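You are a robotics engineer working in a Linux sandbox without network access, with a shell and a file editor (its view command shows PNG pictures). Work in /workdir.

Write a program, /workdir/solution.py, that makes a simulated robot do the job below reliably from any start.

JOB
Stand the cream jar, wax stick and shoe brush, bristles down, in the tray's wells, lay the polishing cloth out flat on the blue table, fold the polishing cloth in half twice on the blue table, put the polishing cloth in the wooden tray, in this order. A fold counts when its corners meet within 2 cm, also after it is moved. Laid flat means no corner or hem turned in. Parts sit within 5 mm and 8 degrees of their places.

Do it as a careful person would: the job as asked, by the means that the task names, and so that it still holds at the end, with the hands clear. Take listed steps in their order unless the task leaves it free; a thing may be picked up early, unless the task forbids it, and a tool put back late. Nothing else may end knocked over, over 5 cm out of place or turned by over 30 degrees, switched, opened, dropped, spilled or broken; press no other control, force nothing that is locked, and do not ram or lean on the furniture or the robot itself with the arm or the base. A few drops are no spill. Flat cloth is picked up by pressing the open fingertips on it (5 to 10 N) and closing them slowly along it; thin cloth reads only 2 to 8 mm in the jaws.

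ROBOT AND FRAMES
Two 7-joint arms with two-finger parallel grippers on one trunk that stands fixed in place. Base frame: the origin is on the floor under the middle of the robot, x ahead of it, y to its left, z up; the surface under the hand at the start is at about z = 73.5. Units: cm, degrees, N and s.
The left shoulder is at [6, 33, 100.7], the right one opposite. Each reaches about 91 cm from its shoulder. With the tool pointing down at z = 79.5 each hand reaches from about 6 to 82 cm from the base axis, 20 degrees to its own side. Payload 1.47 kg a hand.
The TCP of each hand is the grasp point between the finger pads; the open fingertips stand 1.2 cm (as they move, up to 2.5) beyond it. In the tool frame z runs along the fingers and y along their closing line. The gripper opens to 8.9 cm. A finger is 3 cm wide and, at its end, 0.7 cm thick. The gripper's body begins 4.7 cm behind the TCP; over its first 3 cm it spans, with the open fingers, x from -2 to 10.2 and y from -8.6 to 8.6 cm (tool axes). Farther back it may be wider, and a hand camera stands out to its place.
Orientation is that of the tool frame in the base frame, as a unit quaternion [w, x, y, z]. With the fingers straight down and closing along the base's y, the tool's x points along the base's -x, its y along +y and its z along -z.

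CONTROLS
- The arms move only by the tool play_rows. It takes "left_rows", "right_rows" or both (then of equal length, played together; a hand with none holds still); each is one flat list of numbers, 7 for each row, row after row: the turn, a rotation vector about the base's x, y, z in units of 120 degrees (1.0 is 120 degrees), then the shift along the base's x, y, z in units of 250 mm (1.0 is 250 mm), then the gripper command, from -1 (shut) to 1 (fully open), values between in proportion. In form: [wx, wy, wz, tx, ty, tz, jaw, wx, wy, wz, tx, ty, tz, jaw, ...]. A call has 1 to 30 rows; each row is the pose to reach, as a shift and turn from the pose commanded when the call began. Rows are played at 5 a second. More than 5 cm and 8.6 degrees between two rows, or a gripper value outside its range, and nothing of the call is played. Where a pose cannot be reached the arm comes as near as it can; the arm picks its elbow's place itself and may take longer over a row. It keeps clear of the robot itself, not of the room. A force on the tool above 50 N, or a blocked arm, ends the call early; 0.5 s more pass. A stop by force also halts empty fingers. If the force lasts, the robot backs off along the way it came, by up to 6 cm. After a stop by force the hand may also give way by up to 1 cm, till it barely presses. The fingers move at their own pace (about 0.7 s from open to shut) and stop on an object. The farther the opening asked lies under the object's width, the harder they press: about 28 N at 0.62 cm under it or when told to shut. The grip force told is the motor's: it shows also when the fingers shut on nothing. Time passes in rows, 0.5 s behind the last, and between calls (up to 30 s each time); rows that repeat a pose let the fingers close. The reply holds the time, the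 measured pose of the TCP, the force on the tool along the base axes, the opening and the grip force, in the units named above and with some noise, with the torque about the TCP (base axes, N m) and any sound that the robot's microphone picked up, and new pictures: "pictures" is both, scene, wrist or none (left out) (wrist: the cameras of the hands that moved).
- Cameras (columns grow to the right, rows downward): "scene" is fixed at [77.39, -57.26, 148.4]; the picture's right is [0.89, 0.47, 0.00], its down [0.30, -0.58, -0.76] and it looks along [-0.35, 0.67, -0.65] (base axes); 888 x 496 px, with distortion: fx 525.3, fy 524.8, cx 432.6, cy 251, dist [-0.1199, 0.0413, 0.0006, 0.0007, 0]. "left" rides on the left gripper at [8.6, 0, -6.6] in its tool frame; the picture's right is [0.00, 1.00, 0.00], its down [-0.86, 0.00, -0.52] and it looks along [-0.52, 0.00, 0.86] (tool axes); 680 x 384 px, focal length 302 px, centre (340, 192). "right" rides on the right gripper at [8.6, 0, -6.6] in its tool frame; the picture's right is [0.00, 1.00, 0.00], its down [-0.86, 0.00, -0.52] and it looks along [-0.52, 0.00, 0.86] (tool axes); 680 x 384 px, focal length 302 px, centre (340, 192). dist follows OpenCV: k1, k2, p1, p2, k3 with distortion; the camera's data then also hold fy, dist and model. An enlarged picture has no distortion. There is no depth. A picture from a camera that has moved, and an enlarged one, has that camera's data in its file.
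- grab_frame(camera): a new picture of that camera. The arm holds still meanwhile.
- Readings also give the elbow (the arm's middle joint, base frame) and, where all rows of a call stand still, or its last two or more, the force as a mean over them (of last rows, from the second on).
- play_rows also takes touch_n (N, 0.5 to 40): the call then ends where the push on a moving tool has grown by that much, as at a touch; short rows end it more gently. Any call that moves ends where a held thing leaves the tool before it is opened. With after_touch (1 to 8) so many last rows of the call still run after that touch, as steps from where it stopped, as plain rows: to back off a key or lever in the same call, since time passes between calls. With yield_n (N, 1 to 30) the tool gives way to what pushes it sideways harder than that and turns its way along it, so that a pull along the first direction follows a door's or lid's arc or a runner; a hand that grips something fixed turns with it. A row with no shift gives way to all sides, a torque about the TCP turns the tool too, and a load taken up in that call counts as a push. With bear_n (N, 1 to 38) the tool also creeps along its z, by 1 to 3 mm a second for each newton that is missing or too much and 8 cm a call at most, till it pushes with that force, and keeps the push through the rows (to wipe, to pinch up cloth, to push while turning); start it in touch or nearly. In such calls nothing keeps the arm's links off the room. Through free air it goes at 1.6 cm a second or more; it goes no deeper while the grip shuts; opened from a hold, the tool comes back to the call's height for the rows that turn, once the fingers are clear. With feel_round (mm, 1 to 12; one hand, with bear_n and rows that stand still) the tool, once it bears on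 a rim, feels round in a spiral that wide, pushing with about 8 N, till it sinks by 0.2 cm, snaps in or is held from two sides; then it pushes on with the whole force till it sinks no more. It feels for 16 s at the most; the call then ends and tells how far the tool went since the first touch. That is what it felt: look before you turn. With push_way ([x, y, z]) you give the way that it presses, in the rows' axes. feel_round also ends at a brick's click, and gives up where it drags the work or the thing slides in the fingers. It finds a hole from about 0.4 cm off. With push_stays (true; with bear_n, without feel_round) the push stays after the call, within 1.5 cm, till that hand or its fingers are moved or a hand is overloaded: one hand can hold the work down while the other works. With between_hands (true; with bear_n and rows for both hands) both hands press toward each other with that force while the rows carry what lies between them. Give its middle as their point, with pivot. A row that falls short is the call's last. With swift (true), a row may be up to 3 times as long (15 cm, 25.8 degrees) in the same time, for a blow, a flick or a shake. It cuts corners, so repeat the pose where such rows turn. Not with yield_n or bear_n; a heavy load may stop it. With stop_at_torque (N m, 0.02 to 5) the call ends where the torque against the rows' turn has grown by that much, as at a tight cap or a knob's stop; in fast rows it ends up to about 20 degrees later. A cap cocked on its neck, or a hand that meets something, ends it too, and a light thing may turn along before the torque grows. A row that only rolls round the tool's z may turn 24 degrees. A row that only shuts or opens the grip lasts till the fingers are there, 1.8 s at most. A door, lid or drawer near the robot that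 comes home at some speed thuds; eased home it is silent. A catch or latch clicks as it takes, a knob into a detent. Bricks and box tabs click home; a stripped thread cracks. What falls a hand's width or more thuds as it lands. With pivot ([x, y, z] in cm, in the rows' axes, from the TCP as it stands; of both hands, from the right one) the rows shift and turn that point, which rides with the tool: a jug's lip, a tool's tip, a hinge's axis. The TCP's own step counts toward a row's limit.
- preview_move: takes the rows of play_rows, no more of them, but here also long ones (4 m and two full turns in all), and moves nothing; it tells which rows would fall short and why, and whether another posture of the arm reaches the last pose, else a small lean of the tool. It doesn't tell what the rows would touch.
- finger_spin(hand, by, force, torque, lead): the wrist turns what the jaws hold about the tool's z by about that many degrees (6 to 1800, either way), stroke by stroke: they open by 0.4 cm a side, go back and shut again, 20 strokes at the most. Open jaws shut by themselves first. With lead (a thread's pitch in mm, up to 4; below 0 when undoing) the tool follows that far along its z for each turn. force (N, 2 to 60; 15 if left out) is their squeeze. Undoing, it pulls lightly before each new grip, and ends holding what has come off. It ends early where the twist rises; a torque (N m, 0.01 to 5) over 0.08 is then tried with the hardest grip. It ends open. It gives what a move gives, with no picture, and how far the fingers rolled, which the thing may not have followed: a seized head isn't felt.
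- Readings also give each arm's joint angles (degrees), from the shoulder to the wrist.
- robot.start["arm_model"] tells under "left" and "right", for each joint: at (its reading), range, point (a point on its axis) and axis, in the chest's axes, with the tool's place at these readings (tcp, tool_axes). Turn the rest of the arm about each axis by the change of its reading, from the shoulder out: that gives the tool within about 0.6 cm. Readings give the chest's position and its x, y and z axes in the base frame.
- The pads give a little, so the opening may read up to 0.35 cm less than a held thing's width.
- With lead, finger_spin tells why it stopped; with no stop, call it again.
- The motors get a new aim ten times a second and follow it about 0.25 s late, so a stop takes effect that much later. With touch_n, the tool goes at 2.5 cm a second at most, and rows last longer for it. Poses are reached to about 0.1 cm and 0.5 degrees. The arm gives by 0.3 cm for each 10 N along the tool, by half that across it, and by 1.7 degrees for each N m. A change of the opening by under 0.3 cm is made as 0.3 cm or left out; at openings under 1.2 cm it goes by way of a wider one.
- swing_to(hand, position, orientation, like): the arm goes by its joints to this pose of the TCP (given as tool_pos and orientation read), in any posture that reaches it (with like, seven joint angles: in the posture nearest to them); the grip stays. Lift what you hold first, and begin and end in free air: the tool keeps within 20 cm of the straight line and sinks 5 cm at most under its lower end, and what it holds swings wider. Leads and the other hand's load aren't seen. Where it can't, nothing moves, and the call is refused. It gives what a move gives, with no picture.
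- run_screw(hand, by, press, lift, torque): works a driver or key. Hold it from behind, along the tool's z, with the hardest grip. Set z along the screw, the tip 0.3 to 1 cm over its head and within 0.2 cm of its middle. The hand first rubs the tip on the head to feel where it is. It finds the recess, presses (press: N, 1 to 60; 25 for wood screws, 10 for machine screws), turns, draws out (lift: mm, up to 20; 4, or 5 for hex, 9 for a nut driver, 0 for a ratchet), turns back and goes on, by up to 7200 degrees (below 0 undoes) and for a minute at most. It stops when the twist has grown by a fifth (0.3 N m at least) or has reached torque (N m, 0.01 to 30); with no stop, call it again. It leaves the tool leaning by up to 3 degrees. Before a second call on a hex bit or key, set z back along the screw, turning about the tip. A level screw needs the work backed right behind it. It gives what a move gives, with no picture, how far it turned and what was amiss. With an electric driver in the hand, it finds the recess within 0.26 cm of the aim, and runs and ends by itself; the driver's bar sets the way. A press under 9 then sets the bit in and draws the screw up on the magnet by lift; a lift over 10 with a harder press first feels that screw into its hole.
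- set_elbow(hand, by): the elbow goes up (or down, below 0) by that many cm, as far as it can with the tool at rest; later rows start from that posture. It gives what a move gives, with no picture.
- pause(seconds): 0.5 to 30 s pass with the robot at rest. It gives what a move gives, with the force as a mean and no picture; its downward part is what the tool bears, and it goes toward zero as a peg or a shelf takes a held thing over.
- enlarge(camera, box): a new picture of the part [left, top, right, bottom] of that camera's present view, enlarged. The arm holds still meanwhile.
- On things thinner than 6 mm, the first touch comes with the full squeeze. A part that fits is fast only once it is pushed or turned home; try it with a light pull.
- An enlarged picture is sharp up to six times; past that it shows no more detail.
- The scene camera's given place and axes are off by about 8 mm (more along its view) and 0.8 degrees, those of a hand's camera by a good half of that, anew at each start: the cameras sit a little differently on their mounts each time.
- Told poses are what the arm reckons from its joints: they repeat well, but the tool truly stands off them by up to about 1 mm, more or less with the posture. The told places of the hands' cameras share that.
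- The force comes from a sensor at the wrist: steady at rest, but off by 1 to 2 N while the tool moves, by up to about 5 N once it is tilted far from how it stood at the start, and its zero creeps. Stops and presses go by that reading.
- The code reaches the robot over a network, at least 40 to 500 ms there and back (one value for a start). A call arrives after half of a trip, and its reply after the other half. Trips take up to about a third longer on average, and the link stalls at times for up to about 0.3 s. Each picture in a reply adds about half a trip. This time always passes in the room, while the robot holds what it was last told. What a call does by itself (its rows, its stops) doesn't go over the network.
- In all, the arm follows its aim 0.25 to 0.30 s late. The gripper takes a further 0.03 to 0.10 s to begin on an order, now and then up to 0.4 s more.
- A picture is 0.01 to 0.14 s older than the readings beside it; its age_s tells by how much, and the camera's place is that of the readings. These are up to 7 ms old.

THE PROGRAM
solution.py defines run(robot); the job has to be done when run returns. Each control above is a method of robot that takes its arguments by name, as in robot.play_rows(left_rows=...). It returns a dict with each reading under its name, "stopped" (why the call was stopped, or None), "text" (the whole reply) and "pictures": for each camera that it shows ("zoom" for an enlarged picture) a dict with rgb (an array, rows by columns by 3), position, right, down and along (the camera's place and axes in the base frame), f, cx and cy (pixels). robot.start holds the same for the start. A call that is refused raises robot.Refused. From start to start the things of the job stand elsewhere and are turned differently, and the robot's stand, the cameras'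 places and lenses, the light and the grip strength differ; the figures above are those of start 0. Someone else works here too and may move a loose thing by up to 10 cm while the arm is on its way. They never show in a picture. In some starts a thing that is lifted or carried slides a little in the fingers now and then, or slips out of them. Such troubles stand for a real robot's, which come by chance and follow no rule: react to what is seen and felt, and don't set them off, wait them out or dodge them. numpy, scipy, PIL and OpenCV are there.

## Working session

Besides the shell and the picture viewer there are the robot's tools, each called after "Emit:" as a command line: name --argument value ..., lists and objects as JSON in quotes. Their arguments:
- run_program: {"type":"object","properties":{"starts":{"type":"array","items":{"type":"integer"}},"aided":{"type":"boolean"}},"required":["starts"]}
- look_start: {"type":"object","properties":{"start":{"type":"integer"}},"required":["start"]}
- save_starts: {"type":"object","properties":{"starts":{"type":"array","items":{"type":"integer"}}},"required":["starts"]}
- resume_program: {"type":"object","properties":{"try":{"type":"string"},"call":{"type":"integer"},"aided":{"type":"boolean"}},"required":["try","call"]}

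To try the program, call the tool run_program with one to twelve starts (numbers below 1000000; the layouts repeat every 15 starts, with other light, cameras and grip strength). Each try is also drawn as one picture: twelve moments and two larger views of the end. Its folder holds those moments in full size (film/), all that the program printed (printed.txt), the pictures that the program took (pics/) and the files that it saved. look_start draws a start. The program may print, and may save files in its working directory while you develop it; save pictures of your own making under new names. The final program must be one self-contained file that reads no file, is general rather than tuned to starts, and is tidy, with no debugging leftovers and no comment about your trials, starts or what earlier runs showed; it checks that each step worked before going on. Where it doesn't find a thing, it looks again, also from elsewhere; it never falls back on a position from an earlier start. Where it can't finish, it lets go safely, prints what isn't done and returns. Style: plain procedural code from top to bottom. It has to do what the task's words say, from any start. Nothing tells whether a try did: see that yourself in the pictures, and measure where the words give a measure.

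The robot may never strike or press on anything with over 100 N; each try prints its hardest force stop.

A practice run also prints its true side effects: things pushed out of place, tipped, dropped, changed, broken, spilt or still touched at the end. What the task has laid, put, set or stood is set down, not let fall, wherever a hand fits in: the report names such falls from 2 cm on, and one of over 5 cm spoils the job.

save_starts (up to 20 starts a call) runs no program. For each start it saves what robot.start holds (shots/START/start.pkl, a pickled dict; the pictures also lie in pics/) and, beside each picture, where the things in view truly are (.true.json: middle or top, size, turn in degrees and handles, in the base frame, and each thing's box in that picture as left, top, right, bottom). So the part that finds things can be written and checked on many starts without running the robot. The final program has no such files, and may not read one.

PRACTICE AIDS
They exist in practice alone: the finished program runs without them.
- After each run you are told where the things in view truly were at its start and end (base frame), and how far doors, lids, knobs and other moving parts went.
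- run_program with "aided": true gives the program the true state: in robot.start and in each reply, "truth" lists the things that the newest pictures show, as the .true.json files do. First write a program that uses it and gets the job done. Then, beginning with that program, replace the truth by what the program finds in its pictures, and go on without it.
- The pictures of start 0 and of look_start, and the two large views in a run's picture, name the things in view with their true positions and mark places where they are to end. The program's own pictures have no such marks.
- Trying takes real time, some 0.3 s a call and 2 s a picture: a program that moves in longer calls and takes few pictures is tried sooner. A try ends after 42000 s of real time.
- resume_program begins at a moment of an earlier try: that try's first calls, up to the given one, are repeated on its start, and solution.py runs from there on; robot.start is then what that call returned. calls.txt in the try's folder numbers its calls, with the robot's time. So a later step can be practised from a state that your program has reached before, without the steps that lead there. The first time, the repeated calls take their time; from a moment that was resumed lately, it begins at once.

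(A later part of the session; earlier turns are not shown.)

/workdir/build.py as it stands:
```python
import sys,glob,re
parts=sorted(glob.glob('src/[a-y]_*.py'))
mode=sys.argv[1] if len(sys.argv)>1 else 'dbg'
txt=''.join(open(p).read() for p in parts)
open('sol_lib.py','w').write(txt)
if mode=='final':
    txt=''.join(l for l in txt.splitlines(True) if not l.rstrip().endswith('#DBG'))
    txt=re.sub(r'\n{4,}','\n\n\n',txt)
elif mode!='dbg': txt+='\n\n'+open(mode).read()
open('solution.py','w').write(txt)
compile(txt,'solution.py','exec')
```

```bash
cd /workdir && cat src/c_items.py
```

```text
# ---------------------------------------------------------------- getting to know the place

def look_down():
    """Pictures of the whole table from above, one from each hand."""
    move({hand: [raised(hand, 18.0), view_pose((62.0, SIDE[hand] * 20.0), 42.0)] for hand in HANDS},
         step=4.8, widths=dict.fromkeys(HANDS, FULL_OPEN), settle=2)
    for hand in HANDS:
        S["posture"].setdefault(hand, list(S["now"][hand + "_joint angles"]))
        unwind(hand)
    return [take_picture(hand) for hand in HANDS]


def free_spot(pictures, near, radius):
    """The spot closest to this one with so much bare blue table all round it, or None."""
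    grid = map_points(*S["table"], 0.5, 0.0)
    blue = np.any([sample(colours(picture)["blue"], project(picture, grid)) > 0.5 for picture in pictures], 0)
    room = 0.5 * ndimage.distance_transform_edt(np.pad(ndimage.median_filter(blue, 3), 1))[1:-1, 1:-1]
    spots = grid[room >= radius][:, :2]
    return spots[np.argmin(length(spots - near))] if len(spots) else None


def feel_table(spot):
    """Measure the table's height by touching it."""
    travel({"right": pose(at_height(spot, 6.0), 0.0)})
    if touch_down("right", 8.0):
        S["now"] = S["robot"].pause(seconds=0.5)
        S["z"] = tcp("right")[2] - tip_length(FULL_OPEN) - 0.03 * max(force("right")[2], 0.0)
    note('table z', S["z"], force("right"))  #DBG


def survey():
    """Find the table and the tray, and see how the cameras sit on the hands."""
    move({hand: [raised(hand, 30.0), pose(at_height((46.0, SIDE[hand] * 25.0), 33.0), 0.0)] for hand in HANDS},
         step=4.8, settle=0)
    pictures = look_down()
    S["cast"] = {picture["hand"]: measure_cast(picture) for picture in pictures}
    S["table"] = measure_table(pictures)
    if S["table"] is None:
        return False
    spot = free_spot(pictures, (45.0, -20.0), 7.0)
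    if spot is not None:
        feel_table(spot)
    S["tray"] = search_tray(pictures)
    for hand, views in (("left", [((2, -2), 18.5, -90, 10), ((1, -2), 11.0, 0, 15)]),
                        ("right", [((2, -10), 20.0, 90, 31), ((-2, -7), 11.5, 40, 20)])):
        park(OTHER[hand])
        for offset, height, heading, pitch in views:
            travel({hand: reaching(hand, at_height(S["tray"][:2] + offset, height), heading, pitch * way(heading))})
            pictures.append(take_picture(hand))
    S["tray"], quality = fit_tray(pictures, S["tray"], calibrate=True, reaches=(12, 8, 5, 3, 2, 2))
    S["table"] = measure_table(pictures[:2])
    note('survey', S["tray"], quality, S["mount"], S["table"].ravel(), S["cast"])  #DBG
    return quality > 0.3


def refresh_tray(pictures):
    """Check that the tray is where it was, else find it anew; tells whether it is seen."""
    tray, quality = fit_tray(pictures, S["tray"])
    note('tray', tray, quality)  #DBG
    if quality < 0.45:
        tray, quality = fit_tray(pictures, search_tray(pictures), reaches=(10, 6, 4, 2.5, 2))
        note('tray anew', tray, quality)  #DBG
    if quality >= 0.45:
        S["tray"] = tray
    return quality >= 0.45


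# ---------------------------------------------------------------- room among the things

def gap_to(name, frame, points):
    """The distance of each point from a thing; below zero inside it."""
    thing = THINGS[name]
    local = np.abs((points - middle_of(name, frame)) @ frame[1])
    if name == "shoe brush":
        beyond = local - np.array([thing["span"], thing["width"], thing["height"]]) / 2
    else:
        beyond = np.c_[length(local[:, :2]) - thing["width"] / 2, local[:, 2] - thing["height"] / 2]
    return length(np.maximum(beyond, 0)) + np.minimum(beyond.max(1), 0)


def clearance(points, name):
    """The least room that these points have from the tray, the other things and the surroundings."""
    gaps = [gap_to(other, frame, points) for other, frame in S["frames"].items() if other != name]
    floor = points[:, 2] - S["z"] - TRAY_HEIGHT * over_tray(points, 0.4)
    return min(np.min(gap) for gap in [*gaps, floor + 0.6, -np.max(intrusions(points), 0)])


def in_cloth(points, pictures):
    """Which points lie before the cloth in all pictures that show them, and so may lie in it."""
    inside, seen = points[:, 2] < S["z"] + 9.0, False
    for picture in pictures:
        pixels = project(picture, points)
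        shown = sample(picture["clear"], pixels) > 0.5
        inside = inside & (~shown | (sample(colours(picture)["cloth"], pixels) > 0.3))
        seen = seen | shown
    return inside & seen


# ---------------------------------------------------------------- standing the things in the wells
# A hold is a thing's frame in the axes of the tool that grips it.

def well_frame(name):
    return on_tray(WELLS[name], TRAY_FLOOR), about(UP, S["tray"][2] + 90.0)


def hold_of(frame, hand_pose):
    axes = tool_axes(*hand_pose[1:])
    return (frame[0] - hand_pose[0]) @ axes, axes.T @ frame[1]


def frame_of(hold, hand_pose):
    return in_base(hold[0], hand_pose), tool_axes(*hand_pose[1:]) @ hold[1]


def pose_for(hand, hold, frame, turn=0.0):
    """The hand's pose that brings what it holds to this frame, turned about the vertical."""
    axes = about(UP, turn) @ frame[1] @ hold[1].T
    return pose(frame[0] - axes @ hold[0], *heading_and_lean(axes, outward(hand, frame[0])))


def squared(name, hold):
    """The hold once the closing fingers have turned and centred the thing between them."""
    axes = hold[1]
    up = unit(axes[:, 2] * [1, 0, 1])
    long = np.cross([0, 1, 0], up)
    long = long * np.sign(long @ axes[:, 0]) if name == "shoe brush" else long
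    axes = np.c_[long, np.cross(up, long), up]
    grip = placed(UP * THINGS[name]["grip"], hold) * [1, 0, 1]
    return grip - up * THINGS[name]["grip"], axes


def grasp_pose(name, frame, heading, pitch, roll):
    """The pose at which the fingertips grip the thing, high enough to stay above the tray's rim."""
    lean = pitch * way(heading) + roll * way(heading + 90)
    axes, grip = tool_axes(heading, lean), placed(UP * THINGS[name]["grip"], frame)
    lowest = 2.25 if frame[1][2, 2] > 0.7 else 0.3
    depth = (grip[2] - S["z"] - lowest - 1.5 * abs(axes[2, 0])) / -axes[2, 2]
    return pose(grip + (depth - tip_length(THINGS[name]["width"])) * axes[:, 2], heading, lean)


def strain(hand, hand_pose):
    """A cost for poses near the end of the arm's reach or of the wrist's roll."""
    spare = min(spare_reach(hand, hand_pose), spare_reach(hand, shifted(hand_pose, 5 * UP)))
    if spare < 0.4:
        return np.inf
    return max(0.0, 2.5 - spare) + max(0.0, abs(hand_pose[1] - outward(hand, hand_pose[0])) - 100) / 25


def best_turn(hand, name, hold, goal):
    """The turn of the thing at its goal that suits the hand best, with its cost."""
    width = THINGS[name]["width"] + 1.4
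    points = np.vstack([finger_points(width), body_points(width)])
    options = []
    for turn in range(0, 360, 180 if name == "shoe brush" else 30):
        hand_pose = pose_for(hand, hold, goal, turn)
        room = clearance(in_base(points, hand_pose), name)
        options.append((strain(hand, hand_pose) + (np.inf if room < 0.3 else 6 * max(0.0, 0.8 - room))
                        + 0.5 * abs(way(hand_pose[1] - S["tray"][2])[0]), turn))
    return min(options)


def plan_grasp(name, frame, pictures):
    """The best hand, grasp and opening for the thing, and a spot to set it down first if need be; or None."""
    upright, best, placing = frame[1][2, 2] > 0.7, (np.inf, None), {}
    along = angle_of(frame[1][:, 0 if upright else 2])
    spot = free_spot(pictures, S["tray"][:2] + [0.0, -20.0], 7.0)
    for hand in HANDS:
        for heading in along + np.arange(0, 360, 15 if upright and name != "shoe brush" else 180):
            heading = nearest_turn(heading, outward(hand, frame[0]))
            for pitch, roll in product(range(-30, 31, 10) if upright else (-55, -45, 45, 55), range(-20, 21, 4)):
                hand_pose = grasp_pose(name, frame, heading, pitch, roll)
                cost = strain(hand, hand_pose) + (pitch / 18) ** 2 + abs(roll) / 2
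                if cost >= best[0]:
                    continue
                if (hand, pitch) not in placing:
                    hold = squared(name, hold_of(frame, hand_pose))
                    placing[hand, pitch] = best_turn(hand, name, hold, well_frame(name))[0] if upright else np.inf
                direct = abs(roll) <= 4 and placing[hand, pitch] < 8
                cost += placing[hand, pitch] if direct else np.inf if spot is None else 8
                for extra in (2.4, 1.4):
                    width = THINGS[name]["width"] + extra
                    fingers, body = (np.vstack([in_base(points, shifted(hand_pose, lift * UP)) for lift in lifts])
                                     for points, lifts in ((finger_points(width), (0, 2)), (body_points(width), (0,))))
                    room = min(clearance(fingers, name), clearance(body, name) - 0.3)
                    pushed = np.max(intrusions(body + 8 * UP))
                    total = (cost + 2.4 - extra + (np.inf if room < 0.2 else 4 * max(0.0, 0.8 - room))
                             + 0.5 * max(pushed, 0.0)
                             + 30 * in_cloth(fingers, pictures).mean() + 10 * in_cloth(body, pictures).mean())
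                    if total < best[0]:
                        best = (total, (hand, (heading, pitch, roll), width, None if direct else spot))
    note('plan', name, best)  #DBG
    return best[1]


def look_closely(hand, name, frame):
    """The thing's frame as the hand's camera now sees it, or None; also the picture."""
    picture = take_picture(hand)
    seen, quality = fit_standing(name, [picture], frame)
    note('close', name, seen[0], angle_of(seen[1][:, 0]), quality, tr(name, 'centre'), tr(name, 'yaw'))  #DBG
    if quality < 0.38:
        S["misses"].append(frame[0])
        seen = search_thing(name, [picture], least=0.6)
    return seen, picture


def pick_up(name, frame, pictures):
    """Grip the thing; gives the hand, its hold and where to set it down first, or None."""
    thing = THINGS[name]
    for _ in range(3):
        plan = plan_grasp(name, frame, pictures)
        if plan is None:
            return None
        hand, (heading, pitch, roll), width, spot = plan
        park(OTHER[hand])
        planned = frame
        for height in (thing["height"] + 4.0, thing["height"] - 1.0):
            if name == "shoe brush":
                heading = nearest_turn(angle_of(frame[1][:, 0]), heading, 180.0)
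            hover = shifted(grasp_pose(name, frame, heading, pitch, roll), height * UP)
            if height > thing["height"]:
                travel({hand: reaching(hand, *hover, spare=0.3)}, {hand: width})
            else:
                go(hand, hover, step=2.0, settle=2)
            frame, picture = look_closely(hand, name, frame)
            if frame is None:
                return None
            if length(frame[0] - planned[0]) > 1.5:
                pictures = [*pictures, picture]
                break
        else:
            break
    else:
        return None
    if name == "shoe brush":
        heading = nearest_turn(angle_of(frame[1][:, 0]), heading, 180.0)
    grasp = grasp_pose(name, frame, heading, pitch, roll)
    if go(hand, shifted(grasp, (thing["height"] - 1.5) * UP), grasp, step=0.5, touch_n=6.0) \
            and tcp(hand)[2] > grasp[0][2] + 0.5:
        return None
    set_jaws({hand: thing["width"] - 1.0}, rows=5, wait=3)
    note('gripped', opening(hand), S["now"][hand + "_grip_force"], force(hand))  #DBG
    if not holds(hand, name):
        set_jaws({hand: width})
        return None
    gripped = frame if abs(roll) > 4 else frame_of(squared(name, hold_of(frame, pose_now(hand))), pose_now(hand))
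    seen, quality = fit_thing(name, [take_picture(hand)], gripped, np.append(way(heading), 0.0), slack=0.4)
    note('hold', seen[0] - gripped[0], quality, middle_of(name, seen), tr(name, 'centre'), tr(name, 'tilt'))  #DBG
    return hand, hold_of(seen if quality > 0.45 else gripped, pose_now(hand)), spot


def holds(hand, name):
    return -0.5 < opening(hand) - THINGS[name]["width"] < 0.35


def see_hold(hand, name, hold):
    """How the thing sits in the fingers now; also the picture, with the thing masked out."""
    picture = take_picture(hand)
    axes, frame = axes_now(hand), frame_of(hold, pose_now(hand))
    same = fit_thing(name, [picture], frame, axes.T[0], slack=0.15)
    seen, quality = fit_thing(name, [picture], frame, axes.T[[0, 2]], axes.T[1], slack=0.6)
    picture["clear"] &= ~hull_mask(picture, placed(np.vstack(THINGS[name]["parts"]), frame), 10)
    note('see_hold', 'same', same[0][0] - frame[0], same[1], 'free', seen[0] - frame[0], np.degrees(np.arcsin(seen[1][:, 2] @ axes[:, 0] - frame[1][:, 2] @ axes[:, 0])), quality, 'TRUE', np.array(tr(name, 'centre') or [0, 0, 0]) - middle_of(name, frame), tr(name, 'tilt'))  #DBG
    return hold, picture


def carry(hand, name, hold, target, pictures):
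    """Lift the thing over what is in its way and bring the hand to the target; tells whether it came along."""
    start = pose_now(hand)
    foot, end = frame_of(hold, start)[0], frame_of(hold, target)[0]
    ring = circle((0, 0), THINGS[name]["span"] / 2 + 2.5, 12)
    track = (np.linspace(foot[:2], end[:2], 20)[:, None] + ring).reshape(-1, 2)
    for height in np.arange(TRAY_HEIGHT + 1.2, 11.0):
        points = np.c_[track, np.full(len(track), S["z"] + height - 0.8)]
        if clearance(points, name) > 0.3 and not in_cloth(points, pictures).any():
            break
    note('carry at', height)  #DBG
    lifted = reaching(hand, start[0] + (S["z"] + height - foot[2]) * UP, *start[1:], spare=0.3)
    over = reaching(hand, target[0] + max(0.0, S["z"] + height - end[2]) * UP, *target[1:], spare=0.3)
    return not (go(hand, lifted, step=1.5, settle=0) or not holds(hand, name)
                or go(hand, over, target, step=2.5, settle=2) or not holds(hand, name))


def lower_into(hand, target, depth):
    """Lower the thing from this depth over the target, feeling round for the well; tells whether it is in."""
    for offset in [np.zeros(2), *circle((0, 0), 0.2, 6), *circle((0, 0), 0.4, 8)]:
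        aim = shifted(target, np.append(offset, 0.0))
        go(hand, shifted(aim, depth * UP), step=1.0)
        go(hand, shifted(aim, -0.3 * UP), step=0.25, touch_n=3.0)
        note('lower', offset, tcp(hand)[2] - target[0][2], force(hand), S["now"][hand + "_torque"], opening(hand))  #DBG
        if tcp(hand)[2] - target[0][2] < 1.0:
            return True
        go(hand, shifted(pose_now(hand), 0.5 * UP), step=1.0, settle=0)
    return False


def put_in_well(hand, name, hold, pictures):
    """Carry the held thing to its well and stand it there."""
    rim = TRAY_HEIGHT - TRAY_FLOOR
    for _ in range(3):
        cost, turn = best_turn(hand, name, hold, well_frame(name))
        target = pose_for(hand, hold, well_frame(name), turn)
        if not carry(hand, name, hold, shifted(target, (rim + 1.5) * UP), pictures):
            return
        hold, picture = see_hold(hand, name, hold)
        refresh_tray([picture])
        aim = pose_for(hand, hold, well_frame(name), turn)
        if length(aim[0] - target[0]) < 1.5 and lower_into(hand, aim, rim + 0.5):
            return


def put_on_table(hand, name, hold, spot, pictures):
    """Stand the held thing on this spot, from where it can be taken with a better grasp."""
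    goal = (at_height(spot, 0.0), np.eye(3))
    target = pose_for(hand, hold, goal, best_turn(hand, name, hold, goal)[1])
    if carry(hand, name, hold, shifted(target, 2.0 * UP), pictures):
        touch_down(hand, 2.6)


def let_go(hand, width):
    set_jaws({hand: width}, rows=3)
    go(hand, raised(hand, 13.0), step=1.5)


def stands_in_well(name, pictures):
    frame, quality = fit_standing(name, pictures, well_frame(name), [0.4], hidden=2.0)
    note('in well', name, frame[0] - well_frame(name)[0], quality, tr(name, 'centre'), tr(name, 'tilt'))  #DBG
    return quality > 0.3 and length(frame[0] - well_frame(name)[0]) < 0.5


def stand_in_well(name):
    """Find the thing, carry it to its well and check that it stands there."""
    for _ in range(5):
        pictures = look_down()
        refresh_tray(pictures)
        for other in THINGS:
            frame = well_frame(other) if other in S["stood"] else search_thing(other, pictures)
            S["frames"].pop(other, None)
            S["frames"].update({} if frame is None else {other: frame})
        if name not in S["frames"]:
            continue
        picked = pick_up(name, S["frames"][name], pictures)
        if picked is None:
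            continue
        hand, hold, spot = picked
        if spot is None:
            put_in_well(hand, name, hold, pictures)
        else:
            put_on_table(hand, name, hold, spot, pictures)
        let_go(hand, THINGS[name]["width"] + 1.4)
        if spot is None and stands_in_well(name, [take_picture(hand)]):
            S["stood"].append(name)
            return True
    return False
```

```bash
cd /workdir && cat src/b_vision.py
```

```text
# ---------------------------------------------------------------- cameras

def take_picture(hand):
    """A picture from a hand's camera, with what is needed to measure in it."""
    reply = S["robot"].grab_frame(camera=hand)
    S['calls'] = S.get('calls', 0) + 1; S['truth'] = reply.get('truth', [])  #DBG
    return prepare(reply["pictures"][hand], hand, opening(hand))


def prepare(raw, hand, width):
    rgb = np.ascontiguousarray(raw["rgb"])
    picture = {"hand": hand, "width": width, "rgb": rgb, "f": raw["f"],
               "centre": np.array([raw["cx"], raw["cy"]]) - 0.5,
               "told_place": np.array(raw["position"], float),
               "told_axes": np.array([raw["right"], raw["down"], raw["along"]], float)}
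    picture["log"] = np.log(cv2.GaussianBlur(rgb.astype(np.float32), (0, 0), 0.8) + 12)
    picture["clear"] = ~finger_mask(picture)
    picture['n'] = S.get('calls', 0)  #DBG
    return picture


def camera_of(picture, mount=None):
    """The camera's place and axes, corrected for how it sits on its mount."""
    mount = S["mount"][picture["hand"]] if mount is None else mount
    turn = Rotation.from_rotvec(np.radians(mount[3:])).as_matrix()
    return picture["told_place"] + mount[:3] @ picture["told_axes"], turn @ picture["told_axes"]


def project(picture, points, mount=None):
    place, axes = camera_of(picture, mount)
    seen = (np.asarray(points) - place) @ axes.T
    return seen[..., :2] / np.maximum(seen[..., 2:], 0.1) * picture["f"] + picture["centre"]


def on_level(picture, pixels, height):
    """Where the rays through these pixels meet the level at this height over the table."""
    place, axes = camera_of(picture)
    flat = (np.asarray(pixels, float) - picture["centre"]) / picture["f"]
    rays = flat @ axes[:2] + axes[2]
    return place + rays * (S["z"] + height - place[2]) / np.minimum(rays[..., 2:], -0.05)


def sample(image, pixels):
    """The image's values at these pixels; zero outside it."""
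    grid = np.asarray(pixels, np.float32).reshape(-1, pixels.shape[-2], 2)
    values = cv2.remap(np.asarray(image, np.float32), grid, None, cv2.INTER_LINEAR)
    return values.reshape(pixels.shape[:-1] + image.shape[2:])


def hull_mask(picture, points, grow=0):
    mask = np.zeros(picture["rgb"].shape[:2], np.uint8)
    pixels = np.clip(project(picture, points), -3000, 3000)
    cv2.fillConvexPoly(mask, cv2.convexHull(np.round(pixels).astype(np.int32)), 1)
    return (cv2.dilate(mask, np.ones((2 * grow + 1,) * 2, np.uint8)) if grow else mask) > 0


def finger_mask(picture):
    """The pixels that the camera's own fingers may cover."""
    right, down, along = picture["told_axes"]
    sin, cos = np.sin(np.radians(CAMERA_PITCH)), np.cos(np.radians(CAMERA_PITCH))
    axes = np.array([-cos * down - sin * along, right, cos * along - sin * down])
    half, tip = picture["width"] / 2, tip_length(picture["width"])
    mask = np.zeros(picture["rgb"].shape[:2], bool)
    for side in (-1, 1):
        finger = np.array([[x, side * (half + y), tip - back] for x in (-1.5, 1.45)
                           for back, thick in ((0.1, 0.6), (1.5, 1.1), (5.0, 1.9), (6.2, 2.6)) for y in (0, thick)])
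        mask |= hull_mask(picture, picture["told_place"] + (finger - CAMERA_IN_TOOL) @ axes,
                          grow=4 if S["mount"][picture["hand"]].any() else 16)
    return mask


def view_pose(xy, height, heading=0.0, slant=0.0):
    """The pose whose camera looks at this spot from this height, slanting back by so much."""
    lean = (CAMERA_PITCH - slant) * way(heading)
    place = at_height(np.asarray(xy[:2]) + height * np.tan(np.radians(slant)) * way(heading), height)
    return pose(place - tool_axes(heading, lean) @ CAMERA_IN_TOOL, heading, lean)


def hues(picture):
    """Per pixel: how much redder than green, and how much greener than blue."""
    log = picture["log"]
    return log[..., 0] - log[..., 1], log[..., 1] - log[..., 2]


def measure_cast(picture):
    """The camera's colour cast, from how the lit blue table looks in it."""
    warm, yellow = hues(picture)
    blue = picture["clear"] & (warm < -0.07) & (yellow < 0.12)
    if blue.sum() < 3000:
        return np.zeros(2)
    lit = blue & (picture["log"][..., 2] >= np.percentile(picture["log"][..., 2][blue], 60))
    return (np.array([np.median(warm[lit]), np.median(yellow[lit])]) - [-0.23, -0.12]) * [0.4, 0.9]


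def colours(picture):
    """Masks of the blue table, the yellow cloth, red, wood and pale things."""
    if "blue" not in picture:
        cast = S["cast"][picture["hand"]]
        warm, yellow = (hue - part for hue, part in zip(hues(picture), cast))
        clear = picture["clear"]
        picture["blue"] = clear & (warm < -0.035) & (yellow < 0.25)
        picture["red"] = clear & (warm > 0.12) & (warm - yellow > 0.2)
        picture["cloth"] = clear & (yellow > 0.45 + 0.45 * np.maximum(warm, 0))
        picture["not blue"] = clear & (yellow > 0.24)
        rest = clear & ~picture["blue"] & ~picture["cloth"] & ~picture["red"]
        picture["pale"] = rest & (warm < 0.13) & (yellow < 0.36) & (picture["log"][..., 1] > 4.2)
        picture["wood"] = rest & (warm > 0.04) & (yellow > 0.14)
    return picture


def find_edges(picture, points, tangents, reach):
    """Look across a model's edge for the picture's edge: its pixels, normals and strength."""
    pixels = project(picture, points)
    along = unit(project(picture, points + 0.05 * tangents) - pixels)
    normals = along[:, ::-1] * [1, -1]
    steps = np.arange(-reach - 1.0, reach + 1.01, 0.5)
    lines = pixels[:, None] + normals[:, None] * steps[:, None]
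    profile = sum(sample(picture["log"], lines + k * along[:, None]) for k in (-1.5, 0, 1.5)) / 3
    slope = np.diff(np.exp(profile / 2), axis=1)
    grey = slope.mean(2, keepdims=True)
    slope = np.hypot(grey[..., 0], 1.5 * length(slope - grey))
    middles = (steps[1:] + steps[:-1]) / 2
    peaks = (slope[:, 1:-1] >= slope[:, :-2]) & (slope[:, 1:-1] >= slope[:, 2:])
    best = np.argmax(peaks * slope[:, 1:-1] * np.exp(-0.7 * (middles[1:-1] / reach) ** 2), axis=1) + 1
    before, peak, after = (slope[np.arange(len(best)), best + k] for k in (-1, 0, 1))
    offset = middles[best] + 0.25 * np.clip((after - before) / np.maximum(2 * peak - before - after, 1e-6), -1, 1)
    seen = sample(picture["clear"], lines).min(1) > 0.99
    strength = np.clip((peak - 0.04) / 0.12, 0, 1) * peaks.any(1)
    return pixels + normals * offset[:, None], normals, np.where(seen, strength, -1.0)


# ---------------------------------------------------------------- table and tray

def outline(corners, spacing):
    """Points along a closed polygon, with its direction at each."""
    points, tangents = [], []
    for a, b in zip(corners, np.roll(corners, -1, 0)):
        count = max(1, int(round(length(b - a) / spacing)))
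        points += [a + (b - a) * (i + 0.5) / count for i in range(count)]
        tangents += [unit(b - a)] * count
    return np.array(points), np.array(tangents)


def tray_rims():
    rims = [outline(rectangle((0, 0), TRAY_SIZE), 1.0), outline(rectangle(BAY_MIDDLE, (BAY_SIZE,) * 2), 1.0),
            outline(rectangle(WELLS["shoe brush"], (3.8, 8.9)), 0.5),
            outline(circle(WELLS["cream jar"], 2.37), 1.0), outline(circle(WELLS["wax stick"], 1.27, 16), 1.0)]
    return [np.pad(np.vstack(part), ((0, 0), (0, 1))) for part in zip(*rims)]


def on_tray(points, height=TRAY_HEIGHT, tray=None):
    """Base coordinates of points that are given along the tray's own axes."""
    x, y, turn = S["tray"] if tray is None else tray
    points = np.asarray(points, float)[..., :2]
    return points @ about(UP, turn).T[:2] + [x, y, S["z"] + height]


def map_points(low, high, cell, height):
    xs, ys = np.arange(low[0], high[0], cell), np.arange(low[1], high[1], cell)
    return np.stack(np.broadcast_arrays(xs[:, None], ys[None], S["z"] + height), -1)


def search_tray(pictures):
    """The tray's rough place and turn: where its rims meet the most edges."""
    cell = 0.25
    grid = map_points((25, -55), (95, 55), cell, TRAY_HEIGHT)
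    slopes, seen = 0.0, 0.0
    for picture in pictures:
        pixels = project(picture, grid)
        clear = ndimage.minimum_filter(sample(picture["clear"], pixels), 7) > 0.99
        level = cv2.GaussianBlur(sample(picture["log"][..., 0], pixels), (0, 0), 1.0)
        slope = np.stack(np.gradient(level), -1)
        slopes = slopes + slope / np.hypot(length(slope), 0.04)[..., None] * clear[..., None]
        seen = seen + clear
    slopes = slopes / np.maximum(seen, 1)[..., None]
    points, tangents = tray_rims()
    outside = np.abs(points[:, :2] / TRAY_SIZE).max(1) > 0.499
    best = (-np.inf, None)
    for turn in np.arange(-180, 180, 2.0):
        spin = about(UP, turn)[:2, :2]
        cells = np.round(points[:, :2] @ spin.T / cell).astype(int) + 70
        normals = (tangents[:, [1, 0]] * [1, -1]) @ spin.T * np.where(outside, -1, 1)[:, None]
        kernel = np.zeros((141, 141, 2), np.float32)
        np.add.at(kernel, tuple(cells.T), normals)
        score = sum(cv2.filter2D(slopes[..., k].astype(np.float32), -1, kernel[..., k],
                                 borderType=cv2.BORDER_CONSTANT) for k in (0, 1))
        if score.max() > best[0]:
            best = (score.max(), [*grid[np.unravel_index(score.argmax(), score.shape)][:2], turn])
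    note('search_tray', best[0] / len(points), np.array(best[1]))  #DBG
    return np.array(best[1])


def fit_tray(pictures, tray, calibrate=False, reaches=(6, 4, 2.5, 2)):
    """Refine the tray's place, and the cameras' mounts if asked; also tells the share that fits."""
    points, tangents = tray_rims()
    hands = sorted({picture["hand"] for picture in pictures}) if calibrate else []
    start = np.concatenate([tray, *[S["mount"][hand] for hand in hands]])
    values = start.copy()

    def misfit(trial):
        mounts = {hand: trial[3 + 6 * i:9 + 6 * i] for i, hand in enumerate(hands)}
        rims = on_tray(points, tray=trial[:3])
        errors = [((project(picture, rims, mounts.get(picture["hand"])) - found) * normals).sum(1)
                  * np.maximum(strength, 0) for picture, (found, normals, strength) in zip(pictures, edges)]
        return np.concatenate([*errors, 0.1 * (trial[:3] - start[:3]), trial[3:]])

    for reach in reaches:
        rims, turned = on_tray(points, tray=values[:3]), tangents @ about(UP, values[2]).T
        edges = [find_edges(picture, rims, turned, reach) for picture in pictures]
        values = least_squares(misfit, values, loss="cauchy", f_scale=reach / 4, max_nfev=12).x
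        S["mount"].update({hand: values[3 + 6 * i:9 + 6 * i] for i, hand in enumerate(hands)})
    strength = np.concatenate([edge[2] for edge in edges])
    fits = (np.abs(misfit(values)[:len(strength)]) < 1.0) & (strength > 0.5)
    return values[:3], fits.sum() / max((strength >= 0).sum(), 40)


def measure_table(pictures):
    """The blue table's lowest and highest x and y."""
    grid = map_points((20, -70), (105, 70), 0.4, 0.0)
    blue = np.any([sample(colours(picture)["blue"], project(picture, grid)) > 0.5 for picture in pictures], 0)
    labels, count = ndimage.label(ndimage.binary_opening(blue, iterations=2))
    if not count:
        return None
    spots = grid[labels == np.argmax(np.bincount(labels[labels > 0]))][:, :2]
    return np.percentile(spots, [0.1, 99.9], axis=0) + [[-0.2], [0.2]]


# ---------------------------------------------------------------- finding the three things
# A thing's frame is (middle of its foot, its axes).

def rounded_block(size, radius, low, high):
    corners = rectangle((0, 0), np.array(size) - 2 * radius)
    return np.vstack([lathe((0.4 * radius, low), (radius, low + 0.6 * radius), (radius, high - radius),
                            (0.75 * radius, high - 0.3 * radius), (0.1 * radius, high))[::2] + [*corner, 0]
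                      for corner in corners])


# The convex parts of each thing, from the top down; the colour is that of the part named by "tinted".
THINGS = {
    "cream jar": {"width": 4.4, "span": 4.4, "height": 4.0, "grip": 3.1, "colour": "pale", "tinted": 0,
                  "parts": [lathe((2.25, 3.95)), lathe((2.2, 0.0), (2.25, 3.95))]},
    "wax stick": {"width": 2.2, "span": 2.2, "height": 5.8, "grip": 3.0, "colour": "red", "tinted": 1,
                  "parts": [lathe((0.93, 3.9), (0.93, 5.2), (0.58, 5.8)), lathe((1.1, 0.0), (1.1, 3.9))]},
    "shoe brush": {"width": 3.4, "span": 8.5, "height": 3.5, "grip": 2.8, "colour": "wood", "tinted": 0,
                   "parts": [rounded_block((8.5, 3.43), 0.6, 1.7, 3.5),
                             np.vstack([np.c_[rectangle((0, 0), (7.9, 2.9)), [z] * 4] for z in (0.0, 1.7)])]},
}


def placed(points, frame):
    return frame[0] + np.asarray(points) @ frame[1].T


def middle_of(name, frame):
    return placed(UP * THINGS[name]["height"] / 2, frame)


def silhouette(picture, points, count=48):
    """Points along the outline of a convex body as this picture shows it, with directions."""
    order = cv2.convexHull(project(picture, points).astype(np.float32), returnPoints=False)[:, 0]
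    corners = points[np.append(order, order[0])]
    run = np.append(0, np.cumsum(length(np.diff(project(picture, corners), axis=0))))
    marks = (np.arange(count) + 0.5) * run[-1] / count
    side = np.clip(np.searchsorted(run, marks) - 1, 0, len(order) - 1)
    share = ((marks - run[side]) / np.maximum(run[side + 1] - run[side], 1e-6))[:, None]
    return corners[side] * (1 - share) + corners[side + 1] * share, unit(corners[side + 1] - corners[side])


def appearance(name, picture, frame, hidden=0.0):
    """The thing's visible edges, as points and directions, and the pixels that should have its colour."""
    covered, edges, masks = np.zeros_like(picture["clear"]), [], []
    for part in THINGS[name]["parts"]:
        body = placed(np.maximum(part, [-9, -9, hidden]), frame)
        points, tangents = silhouette(picture, body)
        edges.append(np.c_[points, tangents][sample(covered, project(picture, points)) < 0.5])
        masks.append(hull_mask(picture, body) & ~covered & picture["clear"])
        covered |= hull_mask(picture, body, grow=1)
    return *np.hsplit(np.vstack(edges), 2), masks[THINGS[name]["tinted"]]


def agreement(name, picture, frame, hidden=0.0):
    """How well the picture shows the thing at this frame, by edges all round it and by colour: 0 to 1."""
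    points, tangents, tinted = appearance(name, picture, frame, hidden)
    middle, pixels = middle_of(name, frame), project(picture, points)
    tolerance = max(1.4, 0.08 * picture["f"] / length(middle - picture["told_place"]))
    found, _, strength = find_edges(picture, points, tangents, tolerance + 1)
    fits = (length(found - pixels) < tolerance) & (strength > 0.4)
    sectors = np.floor(np.arctan2(*(pixels - pixels.mean(0)).T) * 4 / np.pi) % 8
    shares = sorted(fits[own].mean() for own in [(sectors == k) & (strength >= 0) for k in range(8)] if own.sum() > 1)
    if len(shares) < 3:
        return 0.0
    coloured = colours(picture)[THINGS[name]["colour"]][tinted].sum() / max(tinted.sum(), 10)
    return (np.mean(shares) + np.mean(shares[:(len(shares) + 1) // 3])) / 2 * min(1.0, 0.15 + coloured / 0.5)


def fit_thing(name, pictures, frame, shifts, turns=(), slack=0.8, hidden=0.0):
    """Move a thing's frame along and about these axes till its outline fits; also tells how well."""
    shifts, turns = np.reshape(shifts, (-1, 3)), np.reshape(turns, (-1, 3))
    middle = middle_of(name, frame)

    def moved(values):
        turn = Rotation.from_rotvec(values[len(shifts):] @ turns / 4).as_matrix()
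        return middle + values[:len(shifts)] @ shifts + turn @ (frame[0] - middle), turn @ frame[1]

    def misfit(values):
        trial = moved(values)
        return np.concatenate([((project(picture, placed(own, trial)) - found) * normals).sum(1)
                               * np.maximum(strength, 0)
                               for picture, own, found, normals, strength in edges] + [0.6 * values])

    values = np.zeros(len(shifts) + len(turns))
    scale = max(picture["f"] / length(middle - picture["told_place"]) for picture in pictures)
    for reach in np.maximum(np.array([1, 0.7, 0.4, 0.2, 0.1]) * slack * scale, 2.0):
        current, edges = moved(values), []
        for picture in pictures:
            points, tangents, _ = appearance(name, picture, current, hidden)
            edges.append((picture, (points - current[0]) @ current[1], *find_edges(picture, points, tangents, reach)))
        values = least_squares(misfit, values, loss="cauchy", f_scale=reach / 4, max_nfev=6).x
    return moved(values), np.mean([agreement(name, picture, moved(values), hidden) for picture in pictures])


def fit_standing(name, pictures, frame, slacks=(0.3, 0.9), hidden=0.0):
    turns = [UP] if name == "shoe brush" else []
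    return max((fit_thing(name, pictures, frame, np.eye(3)[:2], turns, slack, hidden) for slack in slacks),
               key=lambda fit: fit[1])


def over_tray(points, margin=0.0):
    local = (np.asarray(points)[..., :2] - S["tray"][:2]) @ about(UP, S["tray"][2])[:2, :2]
    return (np.abs(local) < np.array(TRAY_SIZE) / 2 + margin).all(-1)


def over_table(points, margin=0.0):
    xy = np.asarray(points)[..., :2]
    return ((xy > S["table"][0] - margin) & (xy < S["table"][1] + margin)).all(-1)


def standing_guesses(name, picture):
    """Frames at which the thing may stand on the table, by its colour and the outline of its top."""
    thing, cell = THINGS[name], 0.2
    mask = colours(picture)[thing["colour"]]
    if name == "wax stick":
        count, _, stats, middles = cv2.connectedComponentsWithStats(mask.astype(np.uint8))
        spots = [on_level(picture, middles[i], 1.8) for i in range(1, count) if stats[i, 4] >= 8]
        return [(at_height(spot, 0), np.eye(3)) for spot in spots if over_table(spot, np.array([0, 4]))][:6]
    grid = map_points(S["table"][0] - 10, S["table"][1] + 10, cell, thing["height"] - 0.2)
    pixels = project(picture, grid)
    level = cv2.GaussianBlur(sample(picture["log"], pixels), (0, 0), 0.8)
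    down, across = np.gradient(level, axis=(0, 1))
    tensor = np.stack([(down * down).sum(-1), (down * across).sum(-1), (across * across).sum(-1)], -1)
    tensor = (tensor / (tensor[..., :1] + tensor[..., 2:] + 0.006)).astype(np.float32)
    inside = sample(mask, pixels)
    top = circle((0, 0), 2.2, 40) if name == "cream jar" else rectangle((0, 0), (8.4, 3.3))
    scores, turns = [], np.arange(0, 180, 6.0 if name == "shoe brush" else 180.0)
    for turn in turns:
        corners = top @ about(UP, turn)[:2, :2].T
        points, tangents = outline(corners, 0.3)
        rim, body = np.zeros((51, 51, 3), np.float32), np.zeros((51, 51), np.float32)
        np.add.at(rim, tuple(np.round(points / cell).astype(int).T + 25),
                  np.c_[tangents[:, 1] ** 2, -2 * tangents[:, 0] * tangents[:, 1], tangents[:, 0] ** 2])
        cv2.fillConvexPoly(body, np.round(0.8 * corners[:, ::-1] / cell).astype(np.int32) + 25, 1.0)
        edge = sum(cv2.filter2D(tensor[..., k], -1, rim[..., k]) for k in range(3)) / len(points)
        scores.append(edge * cv2.filter2D(inside, -1, body / body.sum()))
    score = np.max(scores, 0) * (over_table(grid, np.array([-1, 5])) & ~over_tray(grid))
    peaks = np.argwhere((score == ndimage.maximum_filter(score, 15)) & (score > 0.2))
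    peaks = sorted(map(tuple, peaks), key=lambda peak: -score[peak])[:3]
    return [(at_height(grid[peak], 0), about(UP, turns[np.argmax([s[peak] for s in scores])])) for peak in peaks]


def in_view(picture, point, margin=15):
    pixel = project(picture, point)
    size = np.array(picture["clear"].shape[::-1])
    return bool((pixel > margin).all() and (pixel < size - margin).all()
                and picture["clear"][int(pixel[1]), int(pixel[0])])


def search_thing(name, pictures, least=0.33):
    """The frame of the thing where these pictures show it best, or None."""
    found = []
    for picture in pictures:
        for guess in standing_guesses(name, picture):
            frame, quality = fit_standing(name, [picture], guess)
            others = [other for other in pictures if other is not picture and in_view(other, middle_of(name, frame))]
            if others and quality > 0.3:
                quality = 0.6 * quality + 0.4 * fit_standing(name, others, frame, [0.5])[1]
            misses = sum(length(spot - frame[0]) < 2.0 for spot in S["misses"])
            found += [(frame, quality - 0.1 * ~over_table(frame[0]) - 0.15 * misses)] if quality > least else []
    note('search', name, *[(f[0][:2], round(float(q), 2)) for f, q in found])  #DBG
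    return max(found, key=lambda fit: fit[1], default=[None])[0]
```

```bash
cd /workdir && python3 build.py
```

```text
(no output)
```

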